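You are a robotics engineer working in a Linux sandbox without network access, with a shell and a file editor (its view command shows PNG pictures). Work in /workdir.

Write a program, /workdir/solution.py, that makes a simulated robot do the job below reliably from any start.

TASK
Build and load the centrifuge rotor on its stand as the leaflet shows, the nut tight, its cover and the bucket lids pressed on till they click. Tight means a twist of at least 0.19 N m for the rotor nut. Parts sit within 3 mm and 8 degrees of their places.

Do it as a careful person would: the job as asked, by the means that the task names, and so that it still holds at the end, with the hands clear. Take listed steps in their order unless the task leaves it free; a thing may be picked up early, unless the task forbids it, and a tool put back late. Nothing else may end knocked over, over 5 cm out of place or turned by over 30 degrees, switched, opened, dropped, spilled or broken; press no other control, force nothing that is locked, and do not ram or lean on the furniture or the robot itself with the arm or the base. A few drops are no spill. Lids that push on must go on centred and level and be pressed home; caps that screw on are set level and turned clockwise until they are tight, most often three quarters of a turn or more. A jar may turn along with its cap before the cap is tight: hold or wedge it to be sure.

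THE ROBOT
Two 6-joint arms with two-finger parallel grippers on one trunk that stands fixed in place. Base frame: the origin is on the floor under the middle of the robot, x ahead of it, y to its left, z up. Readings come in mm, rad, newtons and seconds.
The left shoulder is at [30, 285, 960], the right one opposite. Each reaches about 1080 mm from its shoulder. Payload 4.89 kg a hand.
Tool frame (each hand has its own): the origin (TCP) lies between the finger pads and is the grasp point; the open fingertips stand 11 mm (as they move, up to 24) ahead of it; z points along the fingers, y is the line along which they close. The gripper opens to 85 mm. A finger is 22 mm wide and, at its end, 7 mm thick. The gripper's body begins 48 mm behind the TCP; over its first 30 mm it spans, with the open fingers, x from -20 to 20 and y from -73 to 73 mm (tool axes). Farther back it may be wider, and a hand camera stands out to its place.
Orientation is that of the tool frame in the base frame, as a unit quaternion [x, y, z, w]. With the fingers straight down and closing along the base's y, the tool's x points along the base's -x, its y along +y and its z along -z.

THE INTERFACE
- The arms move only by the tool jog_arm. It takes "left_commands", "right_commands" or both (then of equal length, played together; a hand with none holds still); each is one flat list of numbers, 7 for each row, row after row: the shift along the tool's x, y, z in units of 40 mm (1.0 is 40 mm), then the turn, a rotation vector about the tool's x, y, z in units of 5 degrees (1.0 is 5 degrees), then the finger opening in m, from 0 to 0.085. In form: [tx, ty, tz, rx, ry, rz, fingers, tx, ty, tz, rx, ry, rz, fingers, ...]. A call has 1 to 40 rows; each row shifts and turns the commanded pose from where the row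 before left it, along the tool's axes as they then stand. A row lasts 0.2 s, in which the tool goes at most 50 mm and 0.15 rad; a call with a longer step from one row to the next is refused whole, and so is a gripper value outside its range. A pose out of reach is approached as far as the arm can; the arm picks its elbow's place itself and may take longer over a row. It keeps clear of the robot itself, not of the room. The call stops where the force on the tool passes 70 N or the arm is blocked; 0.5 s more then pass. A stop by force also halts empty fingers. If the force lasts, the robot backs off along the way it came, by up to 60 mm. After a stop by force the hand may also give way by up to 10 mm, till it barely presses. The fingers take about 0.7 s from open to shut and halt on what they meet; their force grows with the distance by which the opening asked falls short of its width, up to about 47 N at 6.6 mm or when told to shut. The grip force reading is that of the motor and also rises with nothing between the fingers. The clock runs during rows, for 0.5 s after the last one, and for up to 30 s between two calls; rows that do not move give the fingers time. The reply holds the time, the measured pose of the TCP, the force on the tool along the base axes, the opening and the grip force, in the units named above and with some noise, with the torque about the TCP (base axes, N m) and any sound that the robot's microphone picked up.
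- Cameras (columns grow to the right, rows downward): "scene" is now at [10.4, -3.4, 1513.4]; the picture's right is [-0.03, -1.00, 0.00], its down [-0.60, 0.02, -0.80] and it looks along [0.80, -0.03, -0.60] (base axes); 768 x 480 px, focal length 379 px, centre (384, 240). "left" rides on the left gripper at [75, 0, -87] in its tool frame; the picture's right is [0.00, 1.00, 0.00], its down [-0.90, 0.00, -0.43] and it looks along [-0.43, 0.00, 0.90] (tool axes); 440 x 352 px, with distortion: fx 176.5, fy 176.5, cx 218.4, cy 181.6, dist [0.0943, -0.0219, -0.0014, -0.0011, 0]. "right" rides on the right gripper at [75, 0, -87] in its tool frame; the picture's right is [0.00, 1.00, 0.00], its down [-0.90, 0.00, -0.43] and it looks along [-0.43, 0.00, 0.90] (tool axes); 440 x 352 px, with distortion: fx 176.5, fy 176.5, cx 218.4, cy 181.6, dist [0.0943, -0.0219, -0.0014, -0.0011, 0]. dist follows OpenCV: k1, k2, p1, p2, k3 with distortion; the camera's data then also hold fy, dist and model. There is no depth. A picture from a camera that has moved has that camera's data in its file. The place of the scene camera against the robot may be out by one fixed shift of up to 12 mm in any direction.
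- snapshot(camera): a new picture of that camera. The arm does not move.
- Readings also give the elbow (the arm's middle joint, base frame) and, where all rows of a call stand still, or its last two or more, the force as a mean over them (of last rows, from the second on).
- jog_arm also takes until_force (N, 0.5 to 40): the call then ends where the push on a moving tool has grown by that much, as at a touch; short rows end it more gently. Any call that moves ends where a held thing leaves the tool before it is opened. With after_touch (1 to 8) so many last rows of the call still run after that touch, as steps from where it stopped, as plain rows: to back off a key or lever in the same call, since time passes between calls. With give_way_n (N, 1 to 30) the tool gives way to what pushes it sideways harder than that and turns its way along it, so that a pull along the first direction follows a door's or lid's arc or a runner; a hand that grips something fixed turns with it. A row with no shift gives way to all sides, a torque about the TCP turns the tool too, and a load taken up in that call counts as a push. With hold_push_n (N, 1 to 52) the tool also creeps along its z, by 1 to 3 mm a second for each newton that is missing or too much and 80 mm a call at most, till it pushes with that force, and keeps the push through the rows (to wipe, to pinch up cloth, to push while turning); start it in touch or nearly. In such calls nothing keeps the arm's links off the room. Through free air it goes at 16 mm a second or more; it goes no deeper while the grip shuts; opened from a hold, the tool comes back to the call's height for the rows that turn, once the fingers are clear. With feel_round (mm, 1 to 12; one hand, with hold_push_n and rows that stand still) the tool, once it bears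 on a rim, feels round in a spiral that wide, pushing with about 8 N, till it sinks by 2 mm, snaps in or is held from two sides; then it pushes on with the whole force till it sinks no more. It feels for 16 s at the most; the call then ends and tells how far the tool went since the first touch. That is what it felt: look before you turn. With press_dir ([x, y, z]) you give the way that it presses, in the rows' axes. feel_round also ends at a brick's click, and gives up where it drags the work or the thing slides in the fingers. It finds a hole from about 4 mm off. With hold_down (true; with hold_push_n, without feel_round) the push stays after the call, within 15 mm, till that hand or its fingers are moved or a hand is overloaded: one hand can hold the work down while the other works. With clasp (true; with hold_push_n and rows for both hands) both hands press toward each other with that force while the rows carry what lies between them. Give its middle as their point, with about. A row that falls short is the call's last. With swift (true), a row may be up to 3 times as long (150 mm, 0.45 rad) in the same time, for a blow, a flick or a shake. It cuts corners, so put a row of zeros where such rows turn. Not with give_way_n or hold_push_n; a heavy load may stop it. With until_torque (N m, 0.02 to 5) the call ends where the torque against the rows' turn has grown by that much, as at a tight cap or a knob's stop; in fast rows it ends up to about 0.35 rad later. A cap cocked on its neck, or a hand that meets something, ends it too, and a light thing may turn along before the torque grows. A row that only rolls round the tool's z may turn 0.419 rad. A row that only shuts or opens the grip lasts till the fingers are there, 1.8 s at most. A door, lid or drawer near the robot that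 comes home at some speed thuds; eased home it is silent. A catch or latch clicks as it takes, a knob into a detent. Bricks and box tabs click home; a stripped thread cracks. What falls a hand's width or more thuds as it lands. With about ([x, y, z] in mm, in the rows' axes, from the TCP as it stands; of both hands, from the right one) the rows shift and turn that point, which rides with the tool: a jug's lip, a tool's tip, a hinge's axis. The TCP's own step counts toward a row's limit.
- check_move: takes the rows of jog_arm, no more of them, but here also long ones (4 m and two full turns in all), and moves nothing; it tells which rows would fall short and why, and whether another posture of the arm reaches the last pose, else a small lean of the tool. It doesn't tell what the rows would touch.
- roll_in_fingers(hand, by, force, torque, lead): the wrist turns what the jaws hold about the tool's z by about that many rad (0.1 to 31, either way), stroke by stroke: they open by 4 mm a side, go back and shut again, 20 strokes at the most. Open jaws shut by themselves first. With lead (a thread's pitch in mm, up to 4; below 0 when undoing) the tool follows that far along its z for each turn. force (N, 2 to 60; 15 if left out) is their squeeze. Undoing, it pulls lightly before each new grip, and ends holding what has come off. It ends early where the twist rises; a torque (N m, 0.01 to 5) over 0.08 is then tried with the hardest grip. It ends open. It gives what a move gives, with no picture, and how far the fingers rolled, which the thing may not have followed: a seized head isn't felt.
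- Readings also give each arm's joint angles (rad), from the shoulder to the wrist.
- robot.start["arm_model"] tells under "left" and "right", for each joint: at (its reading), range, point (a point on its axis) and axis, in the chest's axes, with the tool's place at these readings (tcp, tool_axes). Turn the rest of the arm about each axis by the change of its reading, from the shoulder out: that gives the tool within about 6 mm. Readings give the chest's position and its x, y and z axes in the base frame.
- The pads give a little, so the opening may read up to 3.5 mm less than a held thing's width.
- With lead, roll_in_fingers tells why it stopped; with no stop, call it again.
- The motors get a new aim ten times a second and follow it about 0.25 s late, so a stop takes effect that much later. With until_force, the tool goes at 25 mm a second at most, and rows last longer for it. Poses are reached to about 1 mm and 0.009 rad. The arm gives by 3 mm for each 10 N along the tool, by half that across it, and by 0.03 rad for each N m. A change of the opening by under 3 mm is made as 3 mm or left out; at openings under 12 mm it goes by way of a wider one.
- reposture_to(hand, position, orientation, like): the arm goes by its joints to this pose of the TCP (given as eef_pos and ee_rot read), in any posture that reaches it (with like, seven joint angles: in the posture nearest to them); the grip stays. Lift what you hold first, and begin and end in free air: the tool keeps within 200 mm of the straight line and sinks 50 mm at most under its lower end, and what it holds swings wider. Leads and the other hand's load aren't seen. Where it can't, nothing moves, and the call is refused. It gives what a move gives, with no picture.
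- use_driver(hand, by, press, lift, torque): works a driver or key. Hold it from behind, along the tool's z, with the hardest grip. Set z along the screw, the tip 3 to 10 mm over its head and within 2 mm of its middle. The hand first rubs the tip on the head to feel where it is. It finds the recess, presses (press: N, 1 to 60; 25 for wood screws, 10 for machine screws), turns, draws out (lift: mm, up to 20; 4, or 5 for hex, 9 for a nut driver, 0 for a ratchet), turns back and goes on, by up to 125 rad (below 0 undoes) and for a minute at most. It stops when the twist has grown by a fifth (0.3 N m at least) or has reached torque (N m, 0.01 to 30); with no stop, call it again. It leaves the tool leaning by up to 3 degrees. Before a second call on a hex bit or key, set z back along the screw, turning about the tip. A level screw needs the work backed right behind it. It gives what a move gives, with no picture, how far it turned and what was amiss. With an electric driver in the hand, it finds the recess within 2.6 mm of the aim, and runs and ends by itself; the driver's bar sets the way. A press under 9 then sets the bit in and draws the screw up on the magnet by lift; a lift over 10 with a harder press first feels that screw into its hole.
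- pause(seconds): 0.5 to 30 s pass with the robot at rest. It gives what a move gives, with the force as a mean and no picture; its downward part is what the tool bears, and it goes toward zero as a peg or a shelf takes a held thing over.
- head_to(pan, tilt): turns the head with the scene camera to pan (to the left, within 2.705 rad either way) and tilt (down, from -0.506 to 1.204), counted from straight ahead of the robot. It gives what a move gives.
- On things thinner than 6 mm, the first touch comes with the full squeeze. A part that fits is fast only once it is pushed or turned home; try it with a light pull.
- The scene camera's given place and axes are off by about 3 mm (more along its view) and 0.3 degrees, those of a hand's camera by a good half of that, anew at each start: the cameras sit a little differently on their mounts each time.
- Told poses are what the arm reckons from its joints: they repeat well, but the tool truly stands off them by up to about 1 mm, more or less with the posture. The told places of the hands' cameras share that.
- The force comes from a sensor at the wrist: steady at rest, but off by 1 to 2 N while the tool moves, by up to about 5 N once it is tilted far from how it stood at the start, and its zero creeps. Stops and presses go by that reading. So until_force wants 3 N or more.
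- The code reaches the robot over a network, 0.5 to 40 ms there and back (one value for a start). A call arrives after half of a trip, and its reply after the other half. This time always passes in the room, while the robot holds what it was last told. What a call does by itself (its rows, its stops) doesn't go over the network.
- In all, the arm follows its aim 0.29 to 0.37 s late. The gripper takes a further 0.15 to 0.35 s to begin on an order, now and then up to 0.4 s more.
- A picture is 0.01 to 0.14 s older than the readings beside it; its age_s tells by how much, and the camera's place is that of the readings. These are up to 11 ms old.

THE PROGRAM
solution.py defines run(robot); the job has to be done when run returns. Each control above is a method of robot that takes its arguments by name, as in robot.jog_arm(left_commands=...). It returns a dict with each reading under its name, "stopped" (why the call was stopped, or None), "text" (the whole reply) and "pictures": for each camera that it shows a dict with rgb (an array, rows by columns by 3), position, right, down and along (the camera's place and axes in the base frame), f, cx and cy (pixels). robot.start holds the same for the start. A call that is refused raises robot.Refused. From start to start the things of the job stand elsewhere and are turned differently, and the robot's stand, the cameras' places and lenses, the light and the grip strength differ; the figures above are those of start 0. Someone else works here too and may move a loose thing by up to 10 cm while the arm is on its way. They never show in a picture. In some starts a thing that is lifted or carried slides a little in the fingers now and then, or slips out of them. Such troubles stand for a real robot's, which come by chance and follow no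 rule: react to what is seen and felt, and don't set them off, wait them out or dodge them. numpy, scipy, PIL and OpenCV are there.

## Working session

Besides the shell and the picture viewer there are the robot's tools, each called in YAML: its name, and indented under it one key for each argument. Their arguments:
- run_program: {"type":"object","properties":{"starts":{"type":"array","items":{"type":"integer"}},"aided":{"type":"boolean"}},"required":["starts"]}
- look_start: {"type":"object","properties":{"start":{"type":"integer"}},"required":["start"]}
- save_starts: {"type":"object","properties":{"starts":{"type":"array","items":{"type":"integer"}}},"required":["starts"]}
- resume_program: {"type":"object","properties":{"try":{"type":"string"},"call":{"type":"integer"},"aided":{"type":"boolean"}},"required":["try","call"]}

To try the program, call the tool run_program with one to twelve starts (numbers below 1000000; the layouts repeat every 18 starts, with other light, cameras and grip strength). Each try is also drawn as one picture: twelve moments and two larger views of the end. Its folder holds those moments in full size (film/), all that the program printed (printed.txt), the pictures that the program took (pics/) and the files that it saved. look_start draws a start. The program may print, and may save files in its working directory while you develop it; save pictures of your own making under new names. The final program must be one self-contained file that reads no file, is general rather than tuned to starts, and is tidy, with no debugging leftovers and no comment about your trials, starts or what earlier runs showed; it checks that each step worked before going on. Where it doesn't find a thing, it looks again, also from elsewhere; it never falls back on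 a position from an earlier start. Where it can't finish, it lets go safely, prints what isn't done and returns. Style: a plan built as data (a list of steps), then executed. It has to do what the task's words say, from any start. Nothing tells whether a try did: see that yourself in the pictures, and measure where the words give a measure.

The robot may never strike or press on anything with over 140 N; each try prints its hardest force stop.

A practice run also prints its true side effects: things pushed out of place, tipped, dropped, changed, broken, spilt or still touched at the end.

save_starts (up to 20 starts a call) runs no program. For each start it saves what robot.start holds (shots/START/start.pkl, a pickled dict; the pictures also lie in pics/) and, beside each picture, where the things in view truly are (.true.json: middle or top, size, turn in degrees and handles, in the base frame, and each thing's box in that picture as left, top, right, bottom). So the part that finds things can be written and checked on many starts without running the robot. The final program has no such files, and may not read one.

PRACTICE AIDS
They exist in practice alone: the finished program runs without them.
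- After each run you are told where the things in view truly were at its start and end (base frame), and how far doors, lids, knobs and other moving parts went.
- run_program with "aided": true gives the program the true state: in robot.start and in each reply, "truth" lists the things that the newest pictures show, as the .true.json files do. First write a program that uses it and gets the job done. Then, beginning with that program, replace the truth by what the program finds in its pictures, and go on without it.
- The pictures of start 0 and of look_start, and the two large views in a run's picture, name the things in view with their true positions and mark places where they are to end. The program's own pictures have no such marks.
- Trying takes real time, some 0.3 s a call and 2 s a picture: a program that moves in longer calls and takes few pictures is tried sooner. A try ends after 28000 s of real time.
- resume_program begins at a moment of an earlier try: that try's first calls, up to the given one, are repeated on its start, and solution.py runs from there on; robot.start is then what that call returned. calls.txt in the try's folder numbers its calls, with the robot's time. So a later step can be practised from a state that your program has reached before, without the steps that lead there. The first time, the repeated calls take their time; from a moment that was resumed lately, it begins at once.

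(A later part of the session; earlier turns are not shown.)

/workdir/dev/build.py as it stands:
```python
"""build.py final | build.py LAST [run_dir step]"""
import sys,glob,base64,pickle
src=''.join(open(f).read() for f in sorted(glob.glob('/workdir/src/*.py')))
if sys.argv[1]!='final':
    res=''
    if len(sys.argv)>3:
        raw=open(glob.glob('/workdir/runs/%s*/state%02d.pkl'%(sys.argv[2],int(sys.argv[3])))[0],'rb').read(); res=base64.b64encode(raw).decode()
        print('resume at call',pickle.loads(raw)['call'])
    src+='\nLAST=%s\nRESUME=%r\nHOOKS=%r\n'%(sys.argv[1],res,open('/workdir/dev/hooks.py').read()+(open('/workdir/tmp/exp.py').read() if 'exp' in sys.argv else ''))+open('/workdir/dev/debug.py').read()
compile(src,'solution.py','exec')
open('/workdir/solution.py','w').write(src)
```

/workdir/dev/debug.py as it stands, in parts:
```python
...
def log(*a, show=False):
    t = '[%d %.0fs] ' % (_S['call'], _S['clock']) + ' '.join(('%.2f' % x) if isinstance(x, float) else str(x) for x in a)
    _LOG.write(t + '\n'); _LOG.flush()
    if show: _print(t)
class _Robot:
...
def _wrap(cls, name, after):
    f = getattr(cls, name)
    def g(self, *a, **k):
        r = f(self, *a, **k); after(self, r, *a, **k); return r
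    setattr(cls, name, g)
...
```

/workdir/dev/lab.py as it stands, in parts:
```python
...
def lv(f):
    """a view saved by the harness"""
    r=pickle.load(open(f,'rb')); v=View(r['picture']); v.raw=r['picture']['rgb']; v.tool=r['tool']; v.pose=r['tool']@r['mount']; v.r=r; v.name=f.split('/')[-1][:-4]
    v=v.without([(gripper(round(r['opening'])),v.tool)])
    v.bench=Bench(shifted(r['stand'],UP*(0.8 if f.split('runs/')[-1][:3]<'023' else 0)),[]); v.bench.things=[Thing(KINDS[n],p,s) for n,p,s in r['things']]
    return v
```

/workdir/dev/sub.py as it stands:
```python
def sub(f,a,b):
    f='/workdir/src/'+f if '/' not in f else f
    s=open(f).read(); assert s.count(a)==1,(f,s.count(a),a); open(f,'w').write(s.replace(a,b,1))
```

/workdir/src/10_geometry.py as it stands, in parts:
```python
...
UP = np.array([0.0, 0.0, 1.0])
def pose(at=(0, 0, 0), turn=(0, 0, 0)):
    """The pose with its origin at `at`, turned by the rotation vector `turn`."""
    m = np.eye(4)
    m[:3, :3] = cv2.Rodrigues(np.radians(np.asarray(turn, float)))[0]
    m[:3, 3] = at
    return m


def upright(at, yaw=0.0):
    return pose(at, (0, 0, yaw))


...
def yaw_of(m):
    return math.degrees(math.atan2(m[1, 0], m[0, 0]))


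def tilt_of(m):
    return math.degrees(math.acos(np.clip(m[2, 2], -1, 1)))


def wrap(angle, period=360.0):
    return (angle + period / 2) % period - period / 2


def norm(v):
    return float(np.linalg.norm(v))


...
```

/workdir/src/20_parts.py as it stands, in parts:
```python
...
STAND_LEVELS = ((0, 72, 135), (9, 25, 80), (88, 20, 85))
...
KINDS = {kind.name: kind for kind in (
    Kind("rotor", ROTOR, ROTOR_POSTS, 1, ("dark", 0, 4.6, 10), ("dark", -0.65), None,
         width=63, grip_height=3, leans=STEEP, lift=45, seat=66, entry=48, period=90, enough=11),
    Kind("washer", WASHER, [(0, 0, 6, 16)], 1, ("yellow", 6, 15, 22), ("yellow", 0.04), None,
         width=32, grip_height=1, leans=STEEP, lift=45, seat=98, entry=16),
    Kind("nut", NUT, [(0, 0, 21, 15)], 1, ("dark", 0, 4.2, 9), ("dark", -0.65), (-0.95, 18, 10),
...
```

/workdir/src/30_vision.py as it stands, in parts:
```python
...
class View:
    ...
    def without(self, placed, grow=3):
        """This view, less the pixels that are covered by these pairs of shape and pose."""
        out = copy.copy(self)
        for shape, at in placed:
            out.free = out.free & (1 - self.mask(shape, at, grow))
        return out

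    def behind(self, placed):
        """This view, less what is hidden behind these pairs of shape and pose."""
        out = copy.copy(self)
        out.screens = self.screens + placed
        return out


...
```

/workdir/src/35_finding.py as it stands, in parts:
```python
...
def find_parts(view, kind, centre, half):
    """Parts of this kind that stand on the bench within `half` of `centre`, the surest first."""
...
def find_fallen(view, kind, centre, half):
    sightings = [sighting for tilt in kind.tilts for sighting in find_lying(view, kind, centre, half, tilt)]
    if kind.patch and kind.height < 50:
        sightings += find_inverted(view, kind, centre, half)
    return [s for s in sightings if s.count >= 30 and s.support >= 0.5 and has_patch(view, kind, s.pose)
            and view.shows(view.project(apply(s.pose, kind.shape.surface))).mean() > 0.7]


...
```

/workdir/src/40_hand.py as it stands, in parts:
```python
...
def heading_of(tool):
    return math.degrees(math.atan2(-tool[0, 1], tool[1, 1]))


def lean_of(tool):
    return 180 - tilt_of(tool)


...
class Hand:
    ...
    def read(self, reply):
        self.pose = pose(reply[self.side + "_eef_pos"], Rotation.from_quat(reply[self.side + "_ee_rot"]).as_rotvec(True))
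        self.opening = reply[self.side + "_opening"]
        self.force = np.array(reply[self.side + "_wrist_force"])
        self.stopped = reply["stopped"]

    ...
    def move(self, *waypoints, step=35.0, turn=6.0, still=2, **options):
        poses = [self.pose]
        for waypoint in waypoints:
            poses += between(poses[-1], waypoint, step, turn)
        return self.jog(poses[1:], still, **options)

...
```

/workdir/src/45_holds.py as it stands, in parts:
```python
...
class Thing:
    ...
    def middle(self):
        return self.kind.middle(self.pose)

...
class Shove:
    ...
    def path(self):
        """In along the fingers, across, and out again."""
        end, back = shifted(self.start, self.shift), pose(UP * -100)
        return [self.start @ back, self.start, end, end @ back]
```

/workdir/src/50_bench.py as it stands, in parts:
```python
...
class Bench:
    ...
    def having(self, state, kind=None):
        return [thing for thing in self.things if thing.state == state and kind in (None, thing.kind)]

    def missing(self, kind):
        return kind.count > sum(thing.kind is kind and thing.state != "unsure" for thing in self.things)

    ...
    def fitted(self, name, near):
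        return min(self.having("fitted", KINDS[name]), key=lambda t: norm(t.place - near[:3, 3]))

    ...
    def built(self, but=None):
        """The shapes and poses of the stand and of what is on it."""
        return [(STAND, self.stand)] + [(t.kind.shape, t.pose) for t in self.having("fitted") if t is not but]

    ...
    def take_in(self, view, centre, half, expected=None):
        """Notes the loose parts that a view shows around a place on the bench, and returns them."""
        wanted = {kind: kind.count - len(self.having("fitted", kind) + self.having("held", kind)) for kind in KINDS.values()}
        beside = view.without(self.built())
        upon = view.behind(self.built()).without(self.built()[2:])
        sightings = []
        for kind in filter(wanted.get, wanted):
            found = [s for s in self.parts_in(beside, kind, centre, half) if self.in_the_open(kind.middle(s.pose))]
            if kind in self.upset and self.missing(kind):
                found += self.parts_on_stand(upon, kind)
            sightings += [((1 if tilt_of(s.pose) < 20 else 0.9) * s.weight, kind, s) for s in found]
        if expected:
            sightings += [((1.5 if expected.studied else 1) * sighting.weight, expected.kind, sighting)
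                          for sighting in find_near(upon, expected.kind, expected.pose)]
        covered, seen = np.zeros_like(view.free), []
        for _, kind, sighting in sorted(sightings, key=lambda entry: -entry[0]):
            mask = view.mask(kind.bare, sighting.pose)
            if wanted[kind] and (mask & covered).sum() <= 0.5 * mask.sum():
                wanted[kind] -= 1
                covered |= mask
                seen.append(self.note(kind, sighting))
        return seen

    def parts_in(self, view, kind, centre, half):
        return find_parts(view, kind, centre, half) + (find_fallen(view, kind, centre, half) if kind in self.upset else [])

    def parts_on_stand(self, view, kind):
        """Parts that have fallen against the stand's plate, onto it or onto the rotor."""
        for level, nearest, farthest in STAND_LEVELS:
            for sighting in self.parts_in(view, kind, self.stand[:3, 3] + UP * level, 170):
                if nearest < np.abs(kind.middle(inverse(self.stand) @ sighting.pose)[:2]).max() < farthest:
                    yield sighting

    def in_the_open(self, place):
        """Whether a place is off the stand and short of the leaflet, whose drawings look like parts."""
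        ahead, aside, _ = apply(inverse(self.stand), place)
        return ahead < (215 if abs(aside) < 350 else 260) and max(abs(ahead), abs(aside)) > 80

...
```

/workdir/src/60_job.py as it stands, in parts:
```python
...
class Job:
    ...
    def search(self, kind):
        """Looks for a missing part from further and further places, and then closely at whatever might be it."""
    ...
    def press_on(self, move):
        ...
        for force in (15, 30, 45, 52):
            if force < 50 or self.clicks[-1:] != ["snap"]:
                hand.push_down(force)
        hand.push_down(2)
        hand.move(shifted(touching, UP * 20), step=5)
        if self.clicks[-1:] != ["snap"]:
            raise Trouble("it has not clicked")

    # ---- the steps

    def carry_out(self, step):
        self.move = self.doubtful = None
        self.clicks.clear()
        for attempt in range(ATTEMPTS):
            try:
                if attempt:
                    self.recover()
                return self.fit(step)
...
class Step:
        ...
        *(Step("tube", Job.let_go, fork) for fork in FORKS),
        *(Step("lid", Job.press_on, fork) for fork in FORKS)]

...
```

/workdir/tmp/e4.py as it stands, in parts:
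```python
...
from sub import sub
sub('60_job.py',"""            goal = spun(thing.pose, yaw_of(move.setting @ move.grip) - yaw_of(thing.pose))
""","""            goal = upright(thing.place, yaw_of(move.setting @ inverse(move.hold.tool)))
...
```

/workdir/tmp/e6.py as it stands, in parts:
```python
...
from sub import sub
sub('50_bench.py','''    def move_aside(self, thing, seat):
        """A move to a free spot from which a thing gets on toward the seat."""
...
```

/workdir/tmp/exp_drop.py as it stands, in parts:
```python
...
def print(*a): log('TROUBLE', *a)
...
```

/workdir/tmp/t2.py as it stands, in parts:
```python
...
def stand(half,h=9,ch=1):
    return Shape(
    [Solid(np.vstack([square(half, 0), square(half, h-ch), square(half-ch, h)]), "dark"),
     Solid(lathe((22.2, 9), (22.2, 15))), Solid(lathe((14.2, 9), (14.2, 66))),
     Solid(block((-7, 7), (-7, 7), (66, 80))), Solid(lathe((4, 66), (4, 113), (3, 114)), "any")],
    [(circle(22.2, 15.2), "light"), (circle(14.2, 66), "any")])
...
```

```bash
cd /workdir; cat > tmp/onstand.py <<'E'
import sys,time; sys.path.insert(0,'dev')
from lab import *
ev=[]
for d in sorted(glob.glob('runs/027*')):
    L=open(d+'/log.txt').read().splitlines()
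    for l in L:
        if 'DROPPED' in l: c0=int(re.match(r'\[(\d+)',l).group(1))
        m=re.search(r'\[(\d+) .*LANDED (\d+) (\w+) (\w+) (\w+) (.*)',l)
        if m: ev.append((d,c0,int(m.group(1)),m.group(3),m.group(5),eval(m.group(6))))
ev=[e for e in ev if e[4]==sys.argv[1]][int(sys.argv[2])::2]
for d,c0,c1,name,near,rel in ev:
    kind=KINDS[name]; out=[]; t0=time.time()
    for f in sorted(glob.glob(d+'/v*.pkl')):
        if c0<int(f[-8:-4])<=c1:
            v=lv(f); B=v.bench; B.upset={kind}
            upon=v.behind(B.built()).without(B.built()[2:])
            S=sorted(B.parts_on_stand(upon,kind),key=lambda s:-s.weight)[:2]
            out.append(' '.join('(%d,%d,%d t%d %.2f %.1f%s)'%(*(kind.middle(s.pose)-B.stand[:3,3]),tilt_of(s.pose),s.support,s.weight,'!'*int(s.sure)) for s in S))
    print(d[14:],c1,name,' '.join('[%d,%d,%d t%d]'%(*r[0],r[1]) for r in rel[:2]),'::',' | '.join(out),'%.0fs'%(time.time()-t0),flush=True)
E
(timeout 560 python3 tmp/onstand.py NEAR 0 > tmp/o1 & timeout 560 python3 tmp/onstand.py NEAR 1 > tmp/o2; wait); cat tmp/o1 tmp/o2 | sort -k3,3
```

```text
10 272 bucket [-59,28,127 t0] :: (-57,27,127 t0 0.81 5.4!) (69,-76,110 t90 0.62 2.3) | (45,63,48 t0 0.53 1.0) (58,91,38 t0 0.52 0.9) | (-68,38,31 t90 0.52 1.7) (-45,-41,31 t90 0.52 1.3) | (-60,25,126 t0 0.85 5.7!) 38s
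10 375 bucket [-62,-200,22 t90] [-75,-29,126 t2] :: (-73,-30,126 t0 0.85 5.2!) | (-75,-27,126 t0 0.96 6.3!) (-42,-74,31 t90 0.51 1.7) | (0,-126,38 t0 0.54 1.5) (-17,-101,22 t90 0.59 1.4) |  35s
5 269 bucket [11,-100,23 t90] :: (11,-100,22 t90 0.80 4.3!) (60,5,110 t90 0.50 1.2) | (11,-98,22 t90 0.79 5.1!) | (11,-100,22 t90 0.75 2.8!) |  29s
0 108 cover [-104,-87,6 t0] :: (-103,-86,6 t0 0.92 4.1!) (-104,-86,6 t180 0.64 2.7) | (-104,-85,6 t0 0.89 3.9!) (-104,-86,6 t180 0.52 1.6) | (-103,-86,6 t0 0.86 3.1!) (-104,-86,6 t180 0.55 1.6) | (-46,-77,102 t90 0.66 1.9) (-19,-35,102 t90 0.61 1.7) 4s
13 147 cover [-1,-2,111 t0] ::  |  |  |  2s
9 122 cover [-50,-93,11 t156] :: (-52,-91,14 t90 0.72 2.2!) (-45,-93,6 t180 0.61 2.0) | (-47,-86,6 t0 0.81 3.0!) (-47,-87,6 t180 0.65 2.6) | (-34,12,94 t0 0.62 1.7) (-49,-93,6 t0 0.67 1.5) |  4s
13 127 nut [-56,-34,20 t0] :: (62,35,102 t121 0.70 3.1!) (-30,-43,103 t90 0.64 2.3) | (-56,-35,19 t0 0.81 4.4!) (-54,-36,19 t180 0.70 2.8) | (-55,-31,19 t0 0.74 4.1!) (29,18,102 t90 0.50 1.0) | (-53,-34,19 t0 0.66 3.3!) (2,-71,102 t121 0.55 2.0) 38s
11 704 tube [47,52,62 t15] ::  | (36,40,65 t0 0.90 2.5!) |  | (26,37,65 t0 0.58 1.1) 3s
13 738 tube [53,345,56 t0] [81,37,24 t88] ::  |  |  |  1s
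13 824 tube [-4,-32,102 t90] ::  |  |  |  1s
0 63 washer [-92,-51,8 t22] :: (-52,-47,91 t0 0.54 1.0) (0,-81,91 t0 0.52 0.8) | (-91,-53,2 t0 0.86 3.1!) (-102,-100,3 t0 0.73 2.3!) | (-92,-47,2 t0 0.55 1.1) | (-89,-51,3 t0 0.77 2.5!) 1s
10 63 washer [-48,5,13 t0] :: (-48,1,11 t0 1.00 3.5!) | (-48,5,11 t0 1.00 3.1!) | (-47,10,11 t0 0.79 2.3!) | (-45,5,11 t0 1.00 3.7!) 0s
11 62 washer [-48,-16,13 t0] :: (-48,-22,11 t0 0.63 1.5) (-128,-88,3 t0 0.58 1.2) | (-46,-17,11 t0 1.00 3.7!) (-128,-85,3 t0 0.60 1.6) | (-48,-11,11 t0 0.80 2.5!) | (-45,-15,11 t0 1.00 3.7!) 1s
4 64 washer [-90,64,9 t24] :: (-88,60,2 t0 0.69 1.8) (-64,-47,91 t0 0.56 1.1) | (-87,63,3 t0 1.00 4.2!) (-117,-1,2 t0 0.58 1.5) |  | (-86,66,2 t0 0.82 2.5!) 0s
9 79 washer [-32,11,91 t0] :: (-30,10,90 t0 0.83 2.6!) (-91,-124,2 t0 0.64 1.3) | (-31,9,90 t0 0.86 3.0!) (-92,-121,3 t0 0.56 1.2) | (-33,14,91 t0 0.71 1.9) | (-31,12,90 t0 0.87 2.9!) 0s
```

```bash
cd /workdir; python3 - <<'E'
import sys; sys.path.insert(0,'dev')
from sub import sub
sub('50_bench.py','''            found = [s for s in self.parts_in(beside, kind, centre, half) if self.in_the_open(kind.middle(s.pose))]
            if kind in self.upset and self.missing(kind):
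''','''            found = find_parts(beside, kind, centre, half) + (find_fallen(beside, kind, centre, half) if kind in self.upset else [])
            found = [sighting for sighting in found if self.in_the_open(kind.middle(sighting.pose))]
            if kind in self.upset and self.missing(kind) and norm(centre - self.stand[:3, 3]) < half:
''')
sub('50_bench.py','''    def parts_in(self, view, kind, centre, half):
        return find_parts(view, kind, centre, half) + (find_fallen(view, kind, centre, half) if kind in self.upset else [])

''','')
sub('50_bench.py','''        """Parts that have fallen against the stand's plate, onto it or onto the rotor."""
        for level, nearest, farthest in STAND_LEVELS:
            for sighting in self.parts_in(view, kind, self.stand[:3, 3] + UP * level, 170):
''','''        """Parts that have fallen against the stand's plate or onto it, or stand on the rotor."""
        for level, nearest, farthest in STAND_LEVELS:
            area = (view, kind, self.stand[:3, 3] + UP * level, 170)
            for sighting in find_parts(*area) + (find_fallen(*area) if level < 50 else []):
''')
sub('60_job.py','''    # ---- the steps
''','''    def close_bucket(self, move):
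        """The rotor has some play on its drive, so the lid is first used to turn it square to the stand."""
        rotor = self.bench.fitted("rotor", self.bench.stand)
        off = wrap(yaw_of(self.bench.stand) - yaw_of(rotor.pose), 90)
        if abs(off) > 1.5:
            turn = upright(rotor.place, off) @ pose(-rotor.place)
            move.hand.move(turn @ move.hand.pose, step=1, until_force=8)
            move.goal = turn @ move.goal
            for thing in self.bench.having("fitted"):
                thing.pose = turn @ thing.pose
        self.press_on(move)

    # ---- the steps
''')
sub('60_job.py','Step("lid", Job.press_on, fork)','Step("lid", Job.close_bucket, fork)')
E
cat >> dev/hooks.py <<'E'
_wrap(Bench, 'shove_for', lambda s, g, t: log(' choose SHOVE', t.kind.name, (t.middle - s.stand[:3, 3]).round(), round(tilt_of(t.pose)), g and (g.hand.side, g.level, round(heading_of(g.start)), round(lean_of(g.start)), g.shift.round())))
E
python3 dev/build.py 20
```

```text
(no output)
```

run_program:
  starts: [2,3,8,9,14,15,16,17]
  aided: true

```text
start 2: the program ran to its end; ended at 1362 s after 512 calls; force stops 0; side effects: none; picture: runs/029_start2/film.png
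truly, at the start (base frame, mm): centrifuge rotor middle [691.0, 295.0, 916.0], turned -85.0 degrees; clamp washer middle [755.0, 165.0, 903.0], turned -90.0 degrees; rotor bucket middle [928.0, -133.0, 939.0], turned -121.0 degrees; tube sleeve middle [827.0, -141.0, 923.0], turned -84.0 degrees; crude oil tube middle [862.0, 414.0, 956.0], turned -79.0 degrees; rotor bucket middle [854.0, -237.0, 939.0], turned -89.0 degrees; tube sleeve middle [766.0, -184.0, 923.0], turned -93.0 degrees; crude oil tube middle [872.0, 359.0, 956.0], turned -79.0 degrees; rotor bucket middle [977.0, -269.0, 939.0], turned -98.0 degrees; tube sleeve middle [706.0, -313.0, 923.0], turned -111.0 degrees; crude oil tube middle [883.0, 304.0, 956.0], turned -79.0 degrees; rotor bucket middle [860.0, -342.0, 939.0], turned -122.0 degrees; tube sleeve middle [728.0, -413.0, 923.0], turned -103.0 degrees; crude oil tube middle [893.0, 249.0, 956.0], turned -79.0 degrees; rotor nut middle [594.0, 56.0, 910.0], turned -110.0 degrees; nut cover middle [621.0, -84.0, 906.0], turned -89.0 degrees
truly, at the end (base frame, mm): centrifuge rotor middle [820.0, 50.0, 982.0], turned -91.0 degrees; clamp washer middle [820.0, 50.0, 1001.0], turned -60.0 degrees; rotor bucket middle [886.0, 49.0, 961.0], turned 179.0 degrees; crude oil tube middle [755.0, 52.0, 979.0], turned -110.0 degrees; rotor bucket middle [819.0, -15.0, 961.0], turned -91.0 degrees; crude oil tube middle [819.0, -15.0, 979.0], turned -80.0 degrees; rotor bucket middle [754.0, 51.0, 961.0], turned -1.0 degrees; tube sleeve middle [819.0, -15.0, 985.0], turned -90.0 degrees; rotor bucket middle [820.0, 117.0, 961.0], turned -91.0 degrees; tube sleeve middle [755.0, 52.0, 985.0], turned -70.0 degrees; rotor nut middle [820.0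, 50.0, 1015.0], turned 1.0 degrees; nut cover middle [820.0, 50.0, 1025.0], turned -79.0 degrees; bucket lid middle [886.0, 49.0, 1014.0], turned -77.0 degrees; bucket lid middle [820.0, 117.0, 1014.0], turned -69.0 degrees; bucket lid middle [819.0, -15.0, 1014.0], turned -102.0 degrees; bucket lid middle [754.0, 51.0, 1014.0], turned -87.0 degrees
[27 73s] TROUBLE rotor: the rotor is not where it was
[70 153s] TROUBLE nut: it has slipped out of the fingers
[319 916s] TROUBLE tube for fork 0: it has slipped out of the fingers
[512 1362s] END

start 3: the program ran to its end; ended at 1065 s after 415 calls; force stops 0; side effects: none; picture: runs/029_start3/film.png
truly, at the start (base frame, mm): centrifuge rotor middle [710.0, 344.0, 916.0], turned -73.0 degrees; clamp washer middle [686.0, 159.0, 903.0], turned -124.0 degrees; rotor bucket middle [858.0, -100.0, 939.0], turned -106.0 degrees; tube sleeve middle [760.0, -139.0, 923.0], turned -99.0 degrees; crude oil tube middle [864.0, 390.0, 956.0], turned -64.0 degrees; rotor bucket middle [962.0, -198.0, 939.0], turned -69.0 degrees; tube sleeve middle [773.0, -226.0, 923.0], turned -94.0 degrees; crude oil tube middle [888.0, 339.0, 956.0], turned -64.0 degrees; rotor bucket middle [858.0, -215.0, 939.0], turned -107.0 degrees; tube sleeve middle [841.0, -300.0, 923.0], turned -63.0 degrees; crude oil tube middle [913.0, 289.0, 956.0], turned -64.0 degrees; rotor bucket middle [951.0, -410.0, 939.0], turned -122.0 degrees; tube sleeve middle [721.0, -417.0, 923.0], turned -101.0 degrees; crude oil tube middle [937.0, 238.0, 957.0], turned -64.0 degrees; rotor nut middle [647.0, 67.0, 910.0], turned -72.0 degrees; nut cover middle [661.0, -24.0, 906.0], turned -83.0 degrees
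truly, at the end (base frame, mm): centrifuge rotor middle [820.0, 50.0, 982.0], turned -90.0 degrees; clamp washer middle [820.0, 50.0, 1001.0], turned -144.0 degrees; rotor bucket middle [886.0, 50.0, 961.0], turned 180.0 degrees; crude oil tube middle [753.0, 51.0, 979.0], turned -94.0 degrees; rotor bucket middle [754.0, 51.0, 961.0], turned 0.0 degrees; tube sleeve middle [818.0, -16.0, 985.0], turned -84.0 degrees; rotor bucket middle [821.0, 116.0, 961.0], turned -90.0 degrees; crude oil tube middle [818.0, -15.0, 979.0], turned -84.0 degrees; rotor bucket middle [819.0, -16.0, 961.0], turned -91.0 degrees; tube sleeve middle [753.0, 51.0, 985.0], turned -71.0 degrees; rotor nut middle [820.0, 50.0, 1015.0], turned -72.0 degrees; nut cover middle [820.0, 50.0, 1025.0], turned -64.0 degrees; bucket lid middle [886.0, 50.0, 1014.0], turned -91.0 degrees; bucket lid middle [821.0, 116.0, 1014.0], turned -67.0 degrees; bucket lid middle [819.0, -16.0, 1014.0], turned -56.0 degrees; bucket lid middle [753.0, 51.0, 1014.0], turned -65.0 degrees
[195 585s] TROUBLE sleeve for fork 1: the sleeve is not where it was
[415 1065s] END

start 8: the program ran to its end; ended at 1265 s after 486 calls; force stops 0; side effects: none; picture: runs/029_start8/film.png
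truly, at the start (base frame, mm): centrifuge rotor middle [700.0, 318.0, 916.0], turned -61.0 degrees; clamp washer middle [641.0, 122.0, 903.0], turned -76.0 degrees; rotor bucket middle [844.0, -120.0, 939.0], turned -121.0 degrees; tube sleeve middle [762.0, -99.0, 923.0], turned -97.0 degrees; crude oil tube middle [929.0, 379.0, 956.0], turned -113.0 degrees; rotor bucket middle [956.0, -228.0, 939.0], turned -87.0 degrees; tube sleeve middle [759.0, -207.0, 923.0], turned -97.0 degrees; crude oil tube middle [907.0, 328.0, 956.0], turned -113.0 degrees; rotor bucket middle [934.0, -309.0, 939.0], turned -91.0 degrees; tube sleeve middle [759.0, -316.0, 923.0], turned -76.0 degrees; crude oil tube middle [885.0, 276.0, 956.0], turned -113.0 degrees; rotor bucket middle [855.0, -397.0, 939.0], turned -67.0 degrees; tube sleeve middle [663.0, -369.0, 923.0], turned -61.0 degrees; crude oil tube middle [863.0, 225.0, 956.0], turned -113.0 degrees; rotor nut middle [605.0, 35.0, 910.0], turned -115.0 degrees; nut cover middle [635.0, -16.0, 906.0], turned -88.0 degrees
truly, at the end (base frame, mm): centrifuge rotor middle [820.0, 50.0, 982.0], turned -89.0 degrees; clamp washer middle [820.0, 50.0, 1001.0], turned -74.0 degrees; rotor bucket middle [886.0, 52.0, 961.0], turned -179.0 degrees; crude oil tube middle [754.0, 49.0, 979.0], turned -143.0 degrees; rotor bucket middle [818.0, 117.0, 961.0], turned -89.0 degrees; tube sleeve middle [822.0, -17.0, 985.0], turned -86.0 degrees; crude oil tube middle [823.0, -17.0, 979.0], turned -176.0 degrees; rotor bucket middle [822.0, -16.0, 961.0], turned -88.0 degrees; rotor bucket middle [755.0, 48.0, 961.0], turned 1.0 degrees; tube sleeve middle [754.0, 48.0, 985.0], turned -29.0 degrees; rotor nut middle [820.0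, 50.0, 1015.0], turned -95.0 degrees; nut cover middle [820.0, 50.0, 1025.0], turned -68.0 degrees; bucket lid middle [886.0, 52.0, 1014.0], turned -85.0 degrees; bucket lid middle [818.0, 116.0, 1014.0], turned -50.0 degrees; bucket lid middle [822.0, -16.0, 1014.0], turned -62.0 degrees; bucket lid middle [755.0, 48.0, 1014.0], turned -61.0 degrees
[128 437s] TROUBLE bucket for fork 0: it has slipped out of the fingers
[486 1265s] END

start 9: the program ran to its end; ended at 1282 s after 501 calls; force stops 0; side effects: none; picture: runs/029_start9/film.png
truly, at the start (base frame, mm): centrifuge rotor middle [686.0, 344.0, 916.0], turned -83.0 degrees; clamp washer middle [633.0, 110.0, 903.0], turned -63.0 degrees; rotor bucket middle [880.0, -126.0, 939.0], turned -111.0 degrees; tube sleeve middle [728.0, -71.0, 923.0], turned -83.0 degrees; crude oil tube middle [869.0, 419.0, 956.0], turned -92.0 degrees; rotor bucket middle [852.0, -205.0, 939.0], turned -101.0 degrees; tube sleeve middle [738.0, -183.0, 923.0], turned -86.0 degrees; crude oil tube middle [867.0, 363.0, 956.0], turned -92.0 degrees; rotor bucket middle [958.0, -267.0, 939.0], turned -120.0 degrees; tube sleeve middle [686.0, -284.0, 923.0], turned -114.0 degrees; crude oil tube middle [865.0, 307.0, 956.0], turned -92.0 degrees; rotor bucket middle [849.0, -345.0, 939.0], turned -127.0 degrees; tube sleeve middle [770.0, -272.0, 923.0], turned -101.0 degrees; crude oil tube middle [863.0, 251.0, 956.0], turned -92.0 degrees; rotor nut middle [696.0, 103.0, 910.0], turned -77.0 degrees; nut cover middle [616.0, 11.0, 906.0], turned -53.0 degrees
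truly, at the end (base frame, mm): centrifuge rotor middle [820.0, 50.0, 982.0], turned -89.0 degrees; clamp washer middle [820.0, 50.0, 1001.0], turned -61.0 degrees; rotor bucket middle [886.0, 51.0, 961.0], turned -179.0 degrees; crude oil tube middle [820.0, -15.0, 979.0], turned -161.0 degrees; rotor bucket middle [755.0, 50.0, 961.0], turned 1.0 degrees; tube sleeve middle [755.0, 50.0, 985.0], turned -65.0 degrees; crude oil tube middle [756.0, 51.0, 979.0], turned -121.0 degrees; rotor bucket middle [819.0, 116.0, 961.0], turned -90.0 degrees; rotor bucket middle [820.0, -15.0, 961.0], turned -89.0 degrees; tube sleeve middle [820.0, -15.0, 985.0], turned -80.0 degrees; rotor nut middle [820.0, 50.0, 1015.0], turned -76.0 degrees; nut cover middle [820.0, 50.0, 1025.0], turned -43.0 degrees; bucket lid middle [886.0, 51.0, 1014.0], turned -76.0 degrees; bucket lid middle [819.0, 116.0, 1014.0], turned -93.0 degrees; bucket lid middle [820.0, -15.0, 1014.0], turned -63.0 degrees; bucket lid middle [755.0, 50.0, 1014.0], turned -82.0 degrees
[136 461s] TROUBLE bucket for fork 0: it has slipped out of the fingers
[501 1282s] END

start 14: the program ran to its end; ended at 1128 s after 451 calls; force stops 0; side effects: none; picture: runs/029_start14/film.png
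truly, at the start (base frame, mm): centrifuge rotor middle [672.0, 288.0, 916.0], turned -88.0 degrees; clamp washer middle [596.0, 62.0, 903.0], turned -90.0 degrees; rotor bucket middle [873.0, -113.0, 939.0], turned -57.0 degrees; tube sleeve middle [684.0, -73.0, 923.0], turned -84.0 degrees; crude oil tube middle [855.0, 396.0, 956.0], turned -69.0 degrees; rotor bucket middle [973.0, -183.0, 939.0], turned -126.0 degrees; tube sleeve middle [763.0, -87.0, 923.0], turned -100.0 degrees; crude oil tube middle [875.0, 343.0, 956.0], turned -69.0 degrees; rotor bucket middle [932.0, -266.0, 939.0], turned -80.0 degrees; tube sleeve middle [770.0, -305.0, 923.0], turned -89.0 degrees; crude oil tube middle [894.0, 291.0, 956.0], turned -69.0 degrees; rotor bucket middle [843.0, -262.0, 939.0], turned -111.0 degrees; tube sleeve middle [869.0, -402.0, 923.0], turned -111.0 degrees; crude oil tube middle [914.0, 238.0, 956.0], turned -69.0 degrees; rotor nut middle [731.0, 163.0, 910.0], turned -83.0 degrees; nut cover middle [648.0, -15.0, 906.0], turned -61.0 degrees
truly, at the end (base frame, mm): centrifuge rotor middle [820.0, 50.0, 982.0], turned -90.0 degrees; clamp washer middle [820.0, 50.0, 1001.0], turned -98.0 degrees; rotor bucket middle [754.0, 50.0, 961.0], turned 1.0 degrees; crude oil tube middle [821.0, -17.0, 979.0], turned -100.0 degrees; rotor bucket middle [821.0, 116.0, 961.0], turned -91.0 degrees; rotor bucket middle [886.0, 50.0, 961.0], turned -1.0 degrees; tube sleeve middle [821.0, -17.0, 985.0], turned -71.0 degrees; rotor bucket middle [820.0, -16.0, 961.0], turned -90.0 degrees; tube sleeve middle [755.0, 50.0, 985.0], turned -80.0 degrees; crude oil tube middle [755.0, 50.0, 979.0], turned -89.0 degrees; rotor nut middle [820.0, 50.0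, 1015.0], turned -88.0 degrees; nut cover middle [820.0, 50.0, 1025.0], turned -40.0 degrees; bucket lid middle [821.0, 116.0, 1014.0], turned -93.0 degrees; bucket lid middle [886.0, 50.0, 1014.0], turned -63.0 degrees; bucket lid middle [820.0, -16.0, 1014.0], turned -102.0 degrees; bucket lid middle [754.0, 50.0, 1014.0], turned -46.0 degrees
[109 382s] TROUBLE bucket for fork 0: the bucket is not where it was
[122 416s] TROUBLE bucket for fork 0: it has slipped out of the fingers
[451 1128s] END

start 15: the program ran to its end; ended at 1084 s after 431 calls; force stops 0; side effects: none; picture: runs/029_start15/film.png
truly, at the start (base frame, mm): centrifuge rotor middle [705.0, 311.0, 916.0], turned -91.0 degrees; clamp washer middle [613.0, 159.0, 903.0], turned -102.0 degrees; rotor bucket middle [894.0, -113.0, 939.0], turned -67.0 degrees; tube sleeve middle [800.0, -87.0, 923.0], turned -68.0 degrees; crude oil tube middle [855.0, 458.0, 956.0], turned -85.0 degrees; rotor bucket middle [841.0, -205.0, 939.0], turned -104.0 degrees; tube sleeve middle [720.0, -212.0, 923.0], turned -94.0 degrees; crude oil tube middle [860.0, 403.0, 956.0], turned -85.0 degrees; rotor bucket middle [879.0, -292.0, 939.0], turned -117.0 degrees; tube sleeve middle [760.0, -279.0, 923.0], turned -93.0 degrees; crude oil tube middle [864.0, 347.0, 956.0], turned -85.0 degrees; rotor bucket middle [958.0, -385.0, 939.0], turned -87.0 degrees; tube sleeve middle [758.0, -411.0, 923.0], turned -57.0 degrees; crude oil tube middle [869.0, 291.0, 956.0], turned -85.0 degrees; rotor nut middle [670.0, 57.0, 910.0], turned -82.0 degrees; nut cover middle [597.0, -13.0, 906.0], turned -100.0 degrees
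truly, at the end (base frame, mm): centrifuge rotor middle [820.0, 50.0, 982.0], turned -90.0 degrees; clamp washer middle [820.0, 50.0, 1001.0], turned 129.0 degrees; rotor bucket middle [887.0, 51.0, 961.0], turned 0.0 degrees; rotor bucket middle [820.0, -16.0, 961.0], turned -90.0 degrees; crude oil tube middle [752.0, 51.0, 979.0], turned -112.0 degrees; rotor bucket middle [821.0, 117.0, 961.0], turned -90.0 degrees; rotor bucket middle [754.0, 51.0, 961.0], turned 0.0 degrees; tube sleeve middle [753.0, 51.0, 985.0], turned -24.0 degrees; rotor nut middle [820.0, 50.0, 1015.0], turned -82.0 degrees; nut cover middle [820.0, 50.0, 1025.0], turned -81.0 degrees; bucket lid middle [887.0, 51.0, 1014.0], turned -73.0 degrees; bucket lid middle [821.0, 117.0, 1014.0], turned -90.0 degrees; bucket lid middle [820.0, -16.0, 1014.0], turned -113.0 degrees; bucket lid middle [753.0, 51.0, 1014.0], turned -54.0 degrees
[51 119s] TROUBLE washer: it has slipped out of the fingers
[431 1084s] END

start 16: the program ran to its end; ended at 1097 s after 444 calls; force stops 0; side effects: none; picture: runs/029_start16/film.png
truly, at the start (base frame, mm): centrifuge rotor middle [740.0, 271.0, 916.0], turned -83.0 degrees; clamp washer middle [654.0, 72.0, 903.0], turned -85.0 degrees; rotor bucket middle [860.0, -139.0, 939.0], turned -120.0 degrees; tube sleeve middle [781.0, -83.0, 923.0], turned -85.0 degrees; crude oil tube middle [886.0, 365.0, 956.0], turned -79.0 degrees; rotor bucket middle [951.0, -201.0, 939.0], turned -82.0 degrees; tube sleeve middle [757.0, -203.0, 923.0], turned -74.0 degrees; crude oil tube middle [897.0, 310.0, 956.0], turned -79.0 degrees; rotor bucket middle [883.0, -291.0, 939.0], turned -81.0 degrees; tube sleeve middle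 [747.0, -272.0, 923.0], turned -114.0 degrees; crude oil tube middle [907.0, 255.0, 956.0], turned -79.0 degrees; rotor bucket middle [978.0, -315.0, 939.0], turned -125.0 degrees; tube sleeve middle [767.0, -366.0, 923.0], turned -107.0 degrees; crude oil tube middle [918.0, 200.0, 956.0], turned -79.0 degrees; rotor nut middle [684.0, -1.0, 910.0], turned -111.0 degrees; nut cover middle [610.0, -64.0, 906.0], turned -94.0 degrees
truly, at the end (base frame, mm): centrifuge rotor middle [820.0, 50.0, 982.0], turned -90.0 degrees; clamp washer middle [820.0, 50.0, 1001.0], turned -85.0 degrees; rotor bucket middle [886.0, 51.0, 961.0], turned -180.0 degrees; crude oil tube middle [820.0, -15.0, 979.0], turned -107.0 degrees; rotor bucket middle [753.0, 50.0, 961.0], turned 0.0 degrees; rotor bucket middle [821.0, -16.0, 961.0], turned -89.0 degrees; tube sleeve middle [821.0, -15.0, 985.0], turned -75.0 degrees; rotor bucket middle [819.0, 116.0, 961.0], turned -89.0 degrees; tube sleeve middle [753.0, 50.0, 985.0], turned -69.0 degrees; crude oil tube middle [753.0, 51.0, 979.0], turned -92.0 degrees; rotor nut middle [820.0, 50.0, 1015.0], turned -111.0 degrees; nut cover middle [820.0, 50.0, 1025.0], turned -84.0 degrees; bucket lid middle [886.0, 51.0, 1014.0], turned -51.0 degrees; bucket lid middle [819.0, 116.0, 1014.0], turned -88.0 degrees; bucket lid middle [821.0, -15.0, 1014.0], turned -41.0 degrees; bucket lid middle [753.0, 50.0, 1014.0], turned -70.0 degrees
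[444 1097s] END

start 17: the program ran to its end; ended at 1065 s after 425 calls; force stops 0; side effects: none; picture: runs/029_start17/film.png
truly, at the start (base frame, mm): centrifuge rotor middle [676.0, 283.0, 916.0], turned -87.0 degrees; clamp washer middle [610.0, 138.0, 903.0], turned -95.0 degrees; rotor bucket middle [850.0, -126.0, 939.0], turned -110.0 degrees; tube sleeve middle [688.0, -34.0, 923.0], turned -85.0 degrees; crude oil tube middle [941.0, 393.0, 956.0], turned -108.0 degrees; rotor bucket middle [904.0, -223.0, 939.0], turned -85.0 degrees; tube sleeve middle [712.0, -236.0, 923.0], turned -95.0 degrees; crude oil tube middle [924.0, 340.0, 956.0], turned -108.0 degrees; rotor bucket middle [899.0, -295.0, 939.0], turned -99.0 degrees; tube sleeve middle [800.0, -235.0, 923.0], turned -96.0 degrees; crude oil tube middle [907.0, 286.0, 956.0], turned -108.0 degrees; rotor bucket middle [852.0, -375.0, 939.0], turned -59.0 degrees; tube sleeve middle [693.0, -394.0, 923.0], turned -89.0 degrees; crude oil tube middle [889.0, 233.0, 956.0], turned -108.0 degrees; rotor nut middle [692.0, 85.0, 910.0], turned -77.0 degrees; nut cover middle [628.0, 42.0, 906.0], turned -107.0 degrees
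truly, at the end (base frame, mm): centrifuge rotor middle [820.0, 50.0, 982.0], turned -91.0 degrees; clamp washer middle [820.0, 50.0, 1001.0], turned -99.0 degrees; rotor bucket middle [822.0, 116.0, 961.0], turned -91.0 degrees; crude oil tube middle [755.0, 52.0, 979.0], turned -139.0 degrees; rotor bucket middle [818.0, -16.0, 961.0], turned -92.0 degrees; crude oil tube middle [817.0, -15.0, 979.0], turned -172.0 degrees; rotor bucket middle [754.0, 52.0, 961.0], turned -1.0 degrees; tube sleeve middle [818.0, -16.0, 985.0], turned -76.0 degrees; rotor bucket middle [886.0, 49.0, 961.0], turned -2.0 degrees; tube sleeve middle [754.0, 52.0, 985.0], turned -26.0 degrees; rotor nut middle [820.0, 50.0, 1015.0], turned -69.0 degrees; nut cover middle [820.0, 50.0, 1025.0], turned -108.0 degrees; bucket lid middle [822.0, 116.0, 1014.0], turned -74.0 degrees; bucket lid middle [886.0, 49.0, 1014.0], turned -57.0 degrees; bucket lid middle [754.0, 52.0, 1014.0], turned -66.0 degrees; bucket lid middle [818.0, -16.0, 1014.0], turned -97.0 degrees
[425 1064s] END
```

```bash
cd /workdir; cat > dev/res.py <<'E'
import glob,re,sys,pickle,numpy as np
for d in sorted(glob.glob('/workdir/runs/%s*'%sys.argv[1])):
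    L=open(d+'/log.txt').read().splitlines()
    want={'rotor':66,'washer':98,'nut':104.3,'cover':118,'bucket':22,'sleeve':62,'tube':27,'lid':90}
    bad=[];n=0;tw=''
    for l in L:
        m=re.search(r'RESULT (\w+) (\w+) (.*)',l)
        if m:
            n+=1; r=eval(m.group(3))
            if not r: bad.append(m.group(1)[0]+'?')
            elif abs(r[0][1][0]-900-want[m.group(1)])>1.5 or r[0][3]>3: bad.append((m.group(1),m.group(2),r[0]))
        if 'roll_in' in l and 'twist' in l: tw=l[l.index('|'):][:150]
    low=[float(l.split()[-1]) for l in L if ' lowered False' in l]
    sup=[float(re.search(r'sup (\S+)',l).group(1)) for l in L if '  grip ' in l]
    print(d[14:],n,'snaps',sum('snap' in l for l in L if 'heard' in l),'bad',bad,'notlowered',low,'gripsup',np.sort(sup)[:3],'| shoves',sum('SHOVE' in l for l in L))
E
python3 dev/res.py 029; for r in 029_start2 029_start8 029_start9 029_start14 029_start15; do grep -B2 -A400 "slipped" runs/$r/log.txt | grep "slipped\|left the tool\|SURVEY\|choose\|RESULT" | awk '/left the tool|slipped/{p=1} p{print} /RESULT/{p=0}' | sed 's/  */ /g; s/ F \[.*|/|/' | cut -c1-175; done
```

```text
029_start14 20 snaps 5 bad ['l?', 'l?', 'l?', 'l?'] notlowered [] gripsup [0.56 0.56 0.65] | shoves 0
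029_start15 20 snaps 5 bad [('washer', 'None', ([820.0, 50.0], [998.0, 1004.0], 130.0, 180)), 'n?', 'c?', 'l?', 'l?', 'l?', 'l?'] notlowered [] gripsup [0.64 0.66 0.7 ] | shoves 0
029_start16 20 snaps 5 bad [('bucket', '1', ([821.0, 115.0], [920.0, 1000.0], -90.0, 2)), 'l?', 'l?', 'l?', 'l?'] notlowered [] gripsup [0.58 0.6  0.66] | shoves 0
029_start17 20 snaps 5 bad [('bucket', '1', ([820.0, 116.0], [920.0, 1000.0], -90.0, 2)), 'l?', 'l?', 'l?', 'l?'] notlowered [] gripsup [0.67 0.68 0.68] | shoves 0
029_start2 20 snaps 5 bad ['l?', 'l?', 'l?', 'l?'] notlowered [] gripsup [0.57 0.58 0.64] | shoves 0
029_start3 20 snaps 5 bad ['l?', 'l?', 'l?', 'l?'] notlowered [] gripsup [0.65 0.65 0.69] | shoves 0
029_start8 20 snaps 5 bad ['l?', 'l?', 'l?', 'l?'] notlowered [] gripsup [0.6  0.62 0.64] | shoves 0
029_start9 20 snaps 5 bad ['l?', 'l?', 'l?', 'l?'] notlowered [] gripsup [0.56 0.57 0.62] | shoves 0
[70 153s] jog_arm l 18 {} [ 750.5 52.4 1029.6]| heard: thud stopped in row 11 (left hand): the held thing left the tool; the commanded pose is now the measured one
[70 153s] TROUBLE nut: it has slipped out of the fingers
[84 213s] SURVEY [('l', [715.0, -24.0], 121, 0.75, 4.0), ('u', [816.0, -20.0], 0, 0.59, 2.0), ('u', [883.0, 427.0], 121, 0.65, 2.4)] missing False
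[84 213s] choose right nut at [715. -24. 915.] tilt 121: h64 l15 -> [638. 42. 915.] tilt 90 h45 l32 merit 27.5
[87 236s] choose right nut at [715. -23. 915.] tilt 121: h64 l15 -> [638. 42. 915.] tilt 90 h45 l32 merit 25.7
[101 277s] choose left nut at [646. 50. 915.] tilt 90: h-135 l33 -> [645. 470. 900.] tilt 0 h-0 l58 merit 12.7
[104 292s] choose left nut at [645. 52. 915.] tilt 90: h-135 l33 -> [645. 470. 900.] tilt 0 h-0 l58 merit 15.9
[119 334s] choose left nut at [645. 470. 911.] tilt 0: h-0 l0 -> [ 821. 50. 1004.] tilt 0 h-30 l0 merit 30.2
[138 535s] RESULT nut None [([820.0, 50.0], [1004.0, 1025.0], 1.0, 0)]
[319 916s] jog_arm l 18 {} [ 886.5 106.7 1118.2]| stopped in row 12 (left hand): the held thing left the tool; the commanded pose is now the measured one
[319 916s] TROUBLE tube for fork 0: it has slipped out of the fingers
[340 973s] SURVEY [('l', [872.0, 359.0], 0, 1.0, 5.2), ('l', [883.0, 305.0], 0, 0.99, 5.7), ('l', [890.0, 153.0], 0, 1.0, 3.8), ('l', [862.0, 414.0], 0, 1.0, 5.1)] missing Fal
[340 973s] choose left tube at [890. 153. 957.] tilt 0: h-20 l20 -> [887. 51. 927.] tilt 0 h-20 l20 merit 31.7
[357 1012s] RESULT tube 0 [([888.0, 49.0], [927.0, 1032.0], -57.0, 0)]
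[128 437s] jog_arm r 17 {} [ 857.6 -67.1 1079. ]| stopped in row 6 (right hand): the held thing left the tool; the commanded pose is now the measured one
[128 437s] TROUBLE bucket for fork 0: it has slipped out of the fingers
[133 446s] SURVEY [('l', [856.0, -398.0], 0, 0.87, 6.8), ('l', [936.0, -309.0], 0, 0.97, 5.6), ('l', [958.0, -232.0], 0, 0.95, 6.0), ('l', [890.0, -66.0], 90, np.float64(0.97)
[133 446s] choose right bucket at [890. -66. 921.] tilt 90: h40 l32 -> [619. 162. 922.] tilt 90 h45 l32 merit 28.9
[136 468s] choose right bucket at [889. -68. 921.] tilt 90: h40 l27 -> [619. 162. 922.] tilt 90 h45 l20 merit 25.1
[149 509s] choose left bucket at [647. 190. 922.] tilt 90: h45 l54 -> [647. 190. 900.] tilt 0 h-20 l36 merit 21.9
[152 524s] choose left bucket at [638. 196. 922.] tilt 90: h45 l60 -> [647. 190. 900.] tilt 0 h-20 l30 merit 25.5
[165 559s] choose left bucket at [647. 190. 939.] tilt 0: h-20 l16 -> [887. 48. 922.] tilt 0 h-21 l16 merit 27.6
[170 580s] choose left bucket at [648. 191. 938.] tilt 0: h-56 l16 -> [887. 48. 922.] tilt 0 h-1 l16 merit 20.9
[187 624s] RESULT bucket 0 [([886.0, 48.0], [921.0, 999.0], -180.0, 0)]
[136 461s] jog_arm r 18 {} [ 881.6 -53.2 1069.6]| stopped in row 8 (right hand): the held thing left the tool; the commanded pose is now the measured one
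[136 461s] TROUBLE bucket for fork 0: it has slipped out of the fingers
[141 470s] SURVEY [('l', [850.0, -345.0], 0, 0.89, 7.2), ('l', [959.0, -267.0], 0, 0.92, 7.6), ('l', [852.0, -206.0], 0, 0.91, 8.2), ('l', [943.0, -92.0], 90, np.float64(0.94)
[141 470s] choose right bucket at [943. -92. 922.] tilt 90: h-2 l20 -> [618. 162. 922.] tilt 90 h45 l20 merit 31.0
[143 482s] choose right bucket at [943. -92. 922.] tilt 90: h-2 l20 -> [618. 162. 922.] tilt 90 h45 l20 merit 28.7
[156 513s] choose left bucket at [646. 190. 922.] tilt 90: h45 l48 -> [646. 190. 900.] tilt 0 h-20 l42 merit 22.6
[159 529s] choose left bucket at [636. 196. 921.] tilt 90: h46 l48 -> [646. 190. 900.] tilt 0 h-20 l42 merit 25.3
[173 565s] choose left bucket at [646. 190. 939.] tilt 0: h-20 l16 -> [887. 49. 922.] tilt 0 h-20 l16 merit 27.4
[176 581s] choose left bucket at [646. 191. 938.] tilt 0: h-30 l16 -> [887. 49. 922.] tilt 0 h-20 l16 merit 24.0
[193 625s] RESULT bucket 0 [([886.0, 48.0], [921.0, 1000.0], 178.0, 1)]
[122 416s] jog_arm r 4 {} [ 972.2 -183.2 1009.2]| stopped in row 4 (right hand): the held thing left the tool; the commanded pose is now the measured one
[122 416s] TROUBLE bucket for fork 0: it has slipped out of the fingers
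[125 423s] SURVEY [('l', [934.0, -265.0], 0, 0.82, 6.1), ('l', [844.0, -261.0], 0, 0.7, 3.5), ('l', [957.0, -96.0], 0, 0.76, 6.9), ('l', [977.0, -184.0], 0, 0.82, 4.1)] missin
[125 423s] choose right bucket at [ 934. -265. 939.] tilt 0: h-51 l24 -> [887. 51. 922.] tilt 0 h30 l24 merit 20.0
[141 464s] RESULT bucket 0 [([886.0, 51.0], [921.0, 999.0], 0.0, 0)]
[51 119s] jog_arm l 18 {} [ 722.1 101.6 1013.8]| stopped in row 9 (left hand): the held thing left the tool; the commanded pose is now the measured one
[51 119s] TROUBLE washer: it has slipped out of the fingers
[56 127s] SURVEY [('l', [675.0, 148.0], 0, 0.91, 3.3)] missing False
[56 127s] choose left washer at [675. 148. 903.] tilt 0: h-20 l0 -> [820. 50. 998.] tilt 0 h-30 l0 merit 32.6
[76 160s] RESULT washer None [([820.0, 50.0], [998.0, 1004.0], 130.0, 180)]
```

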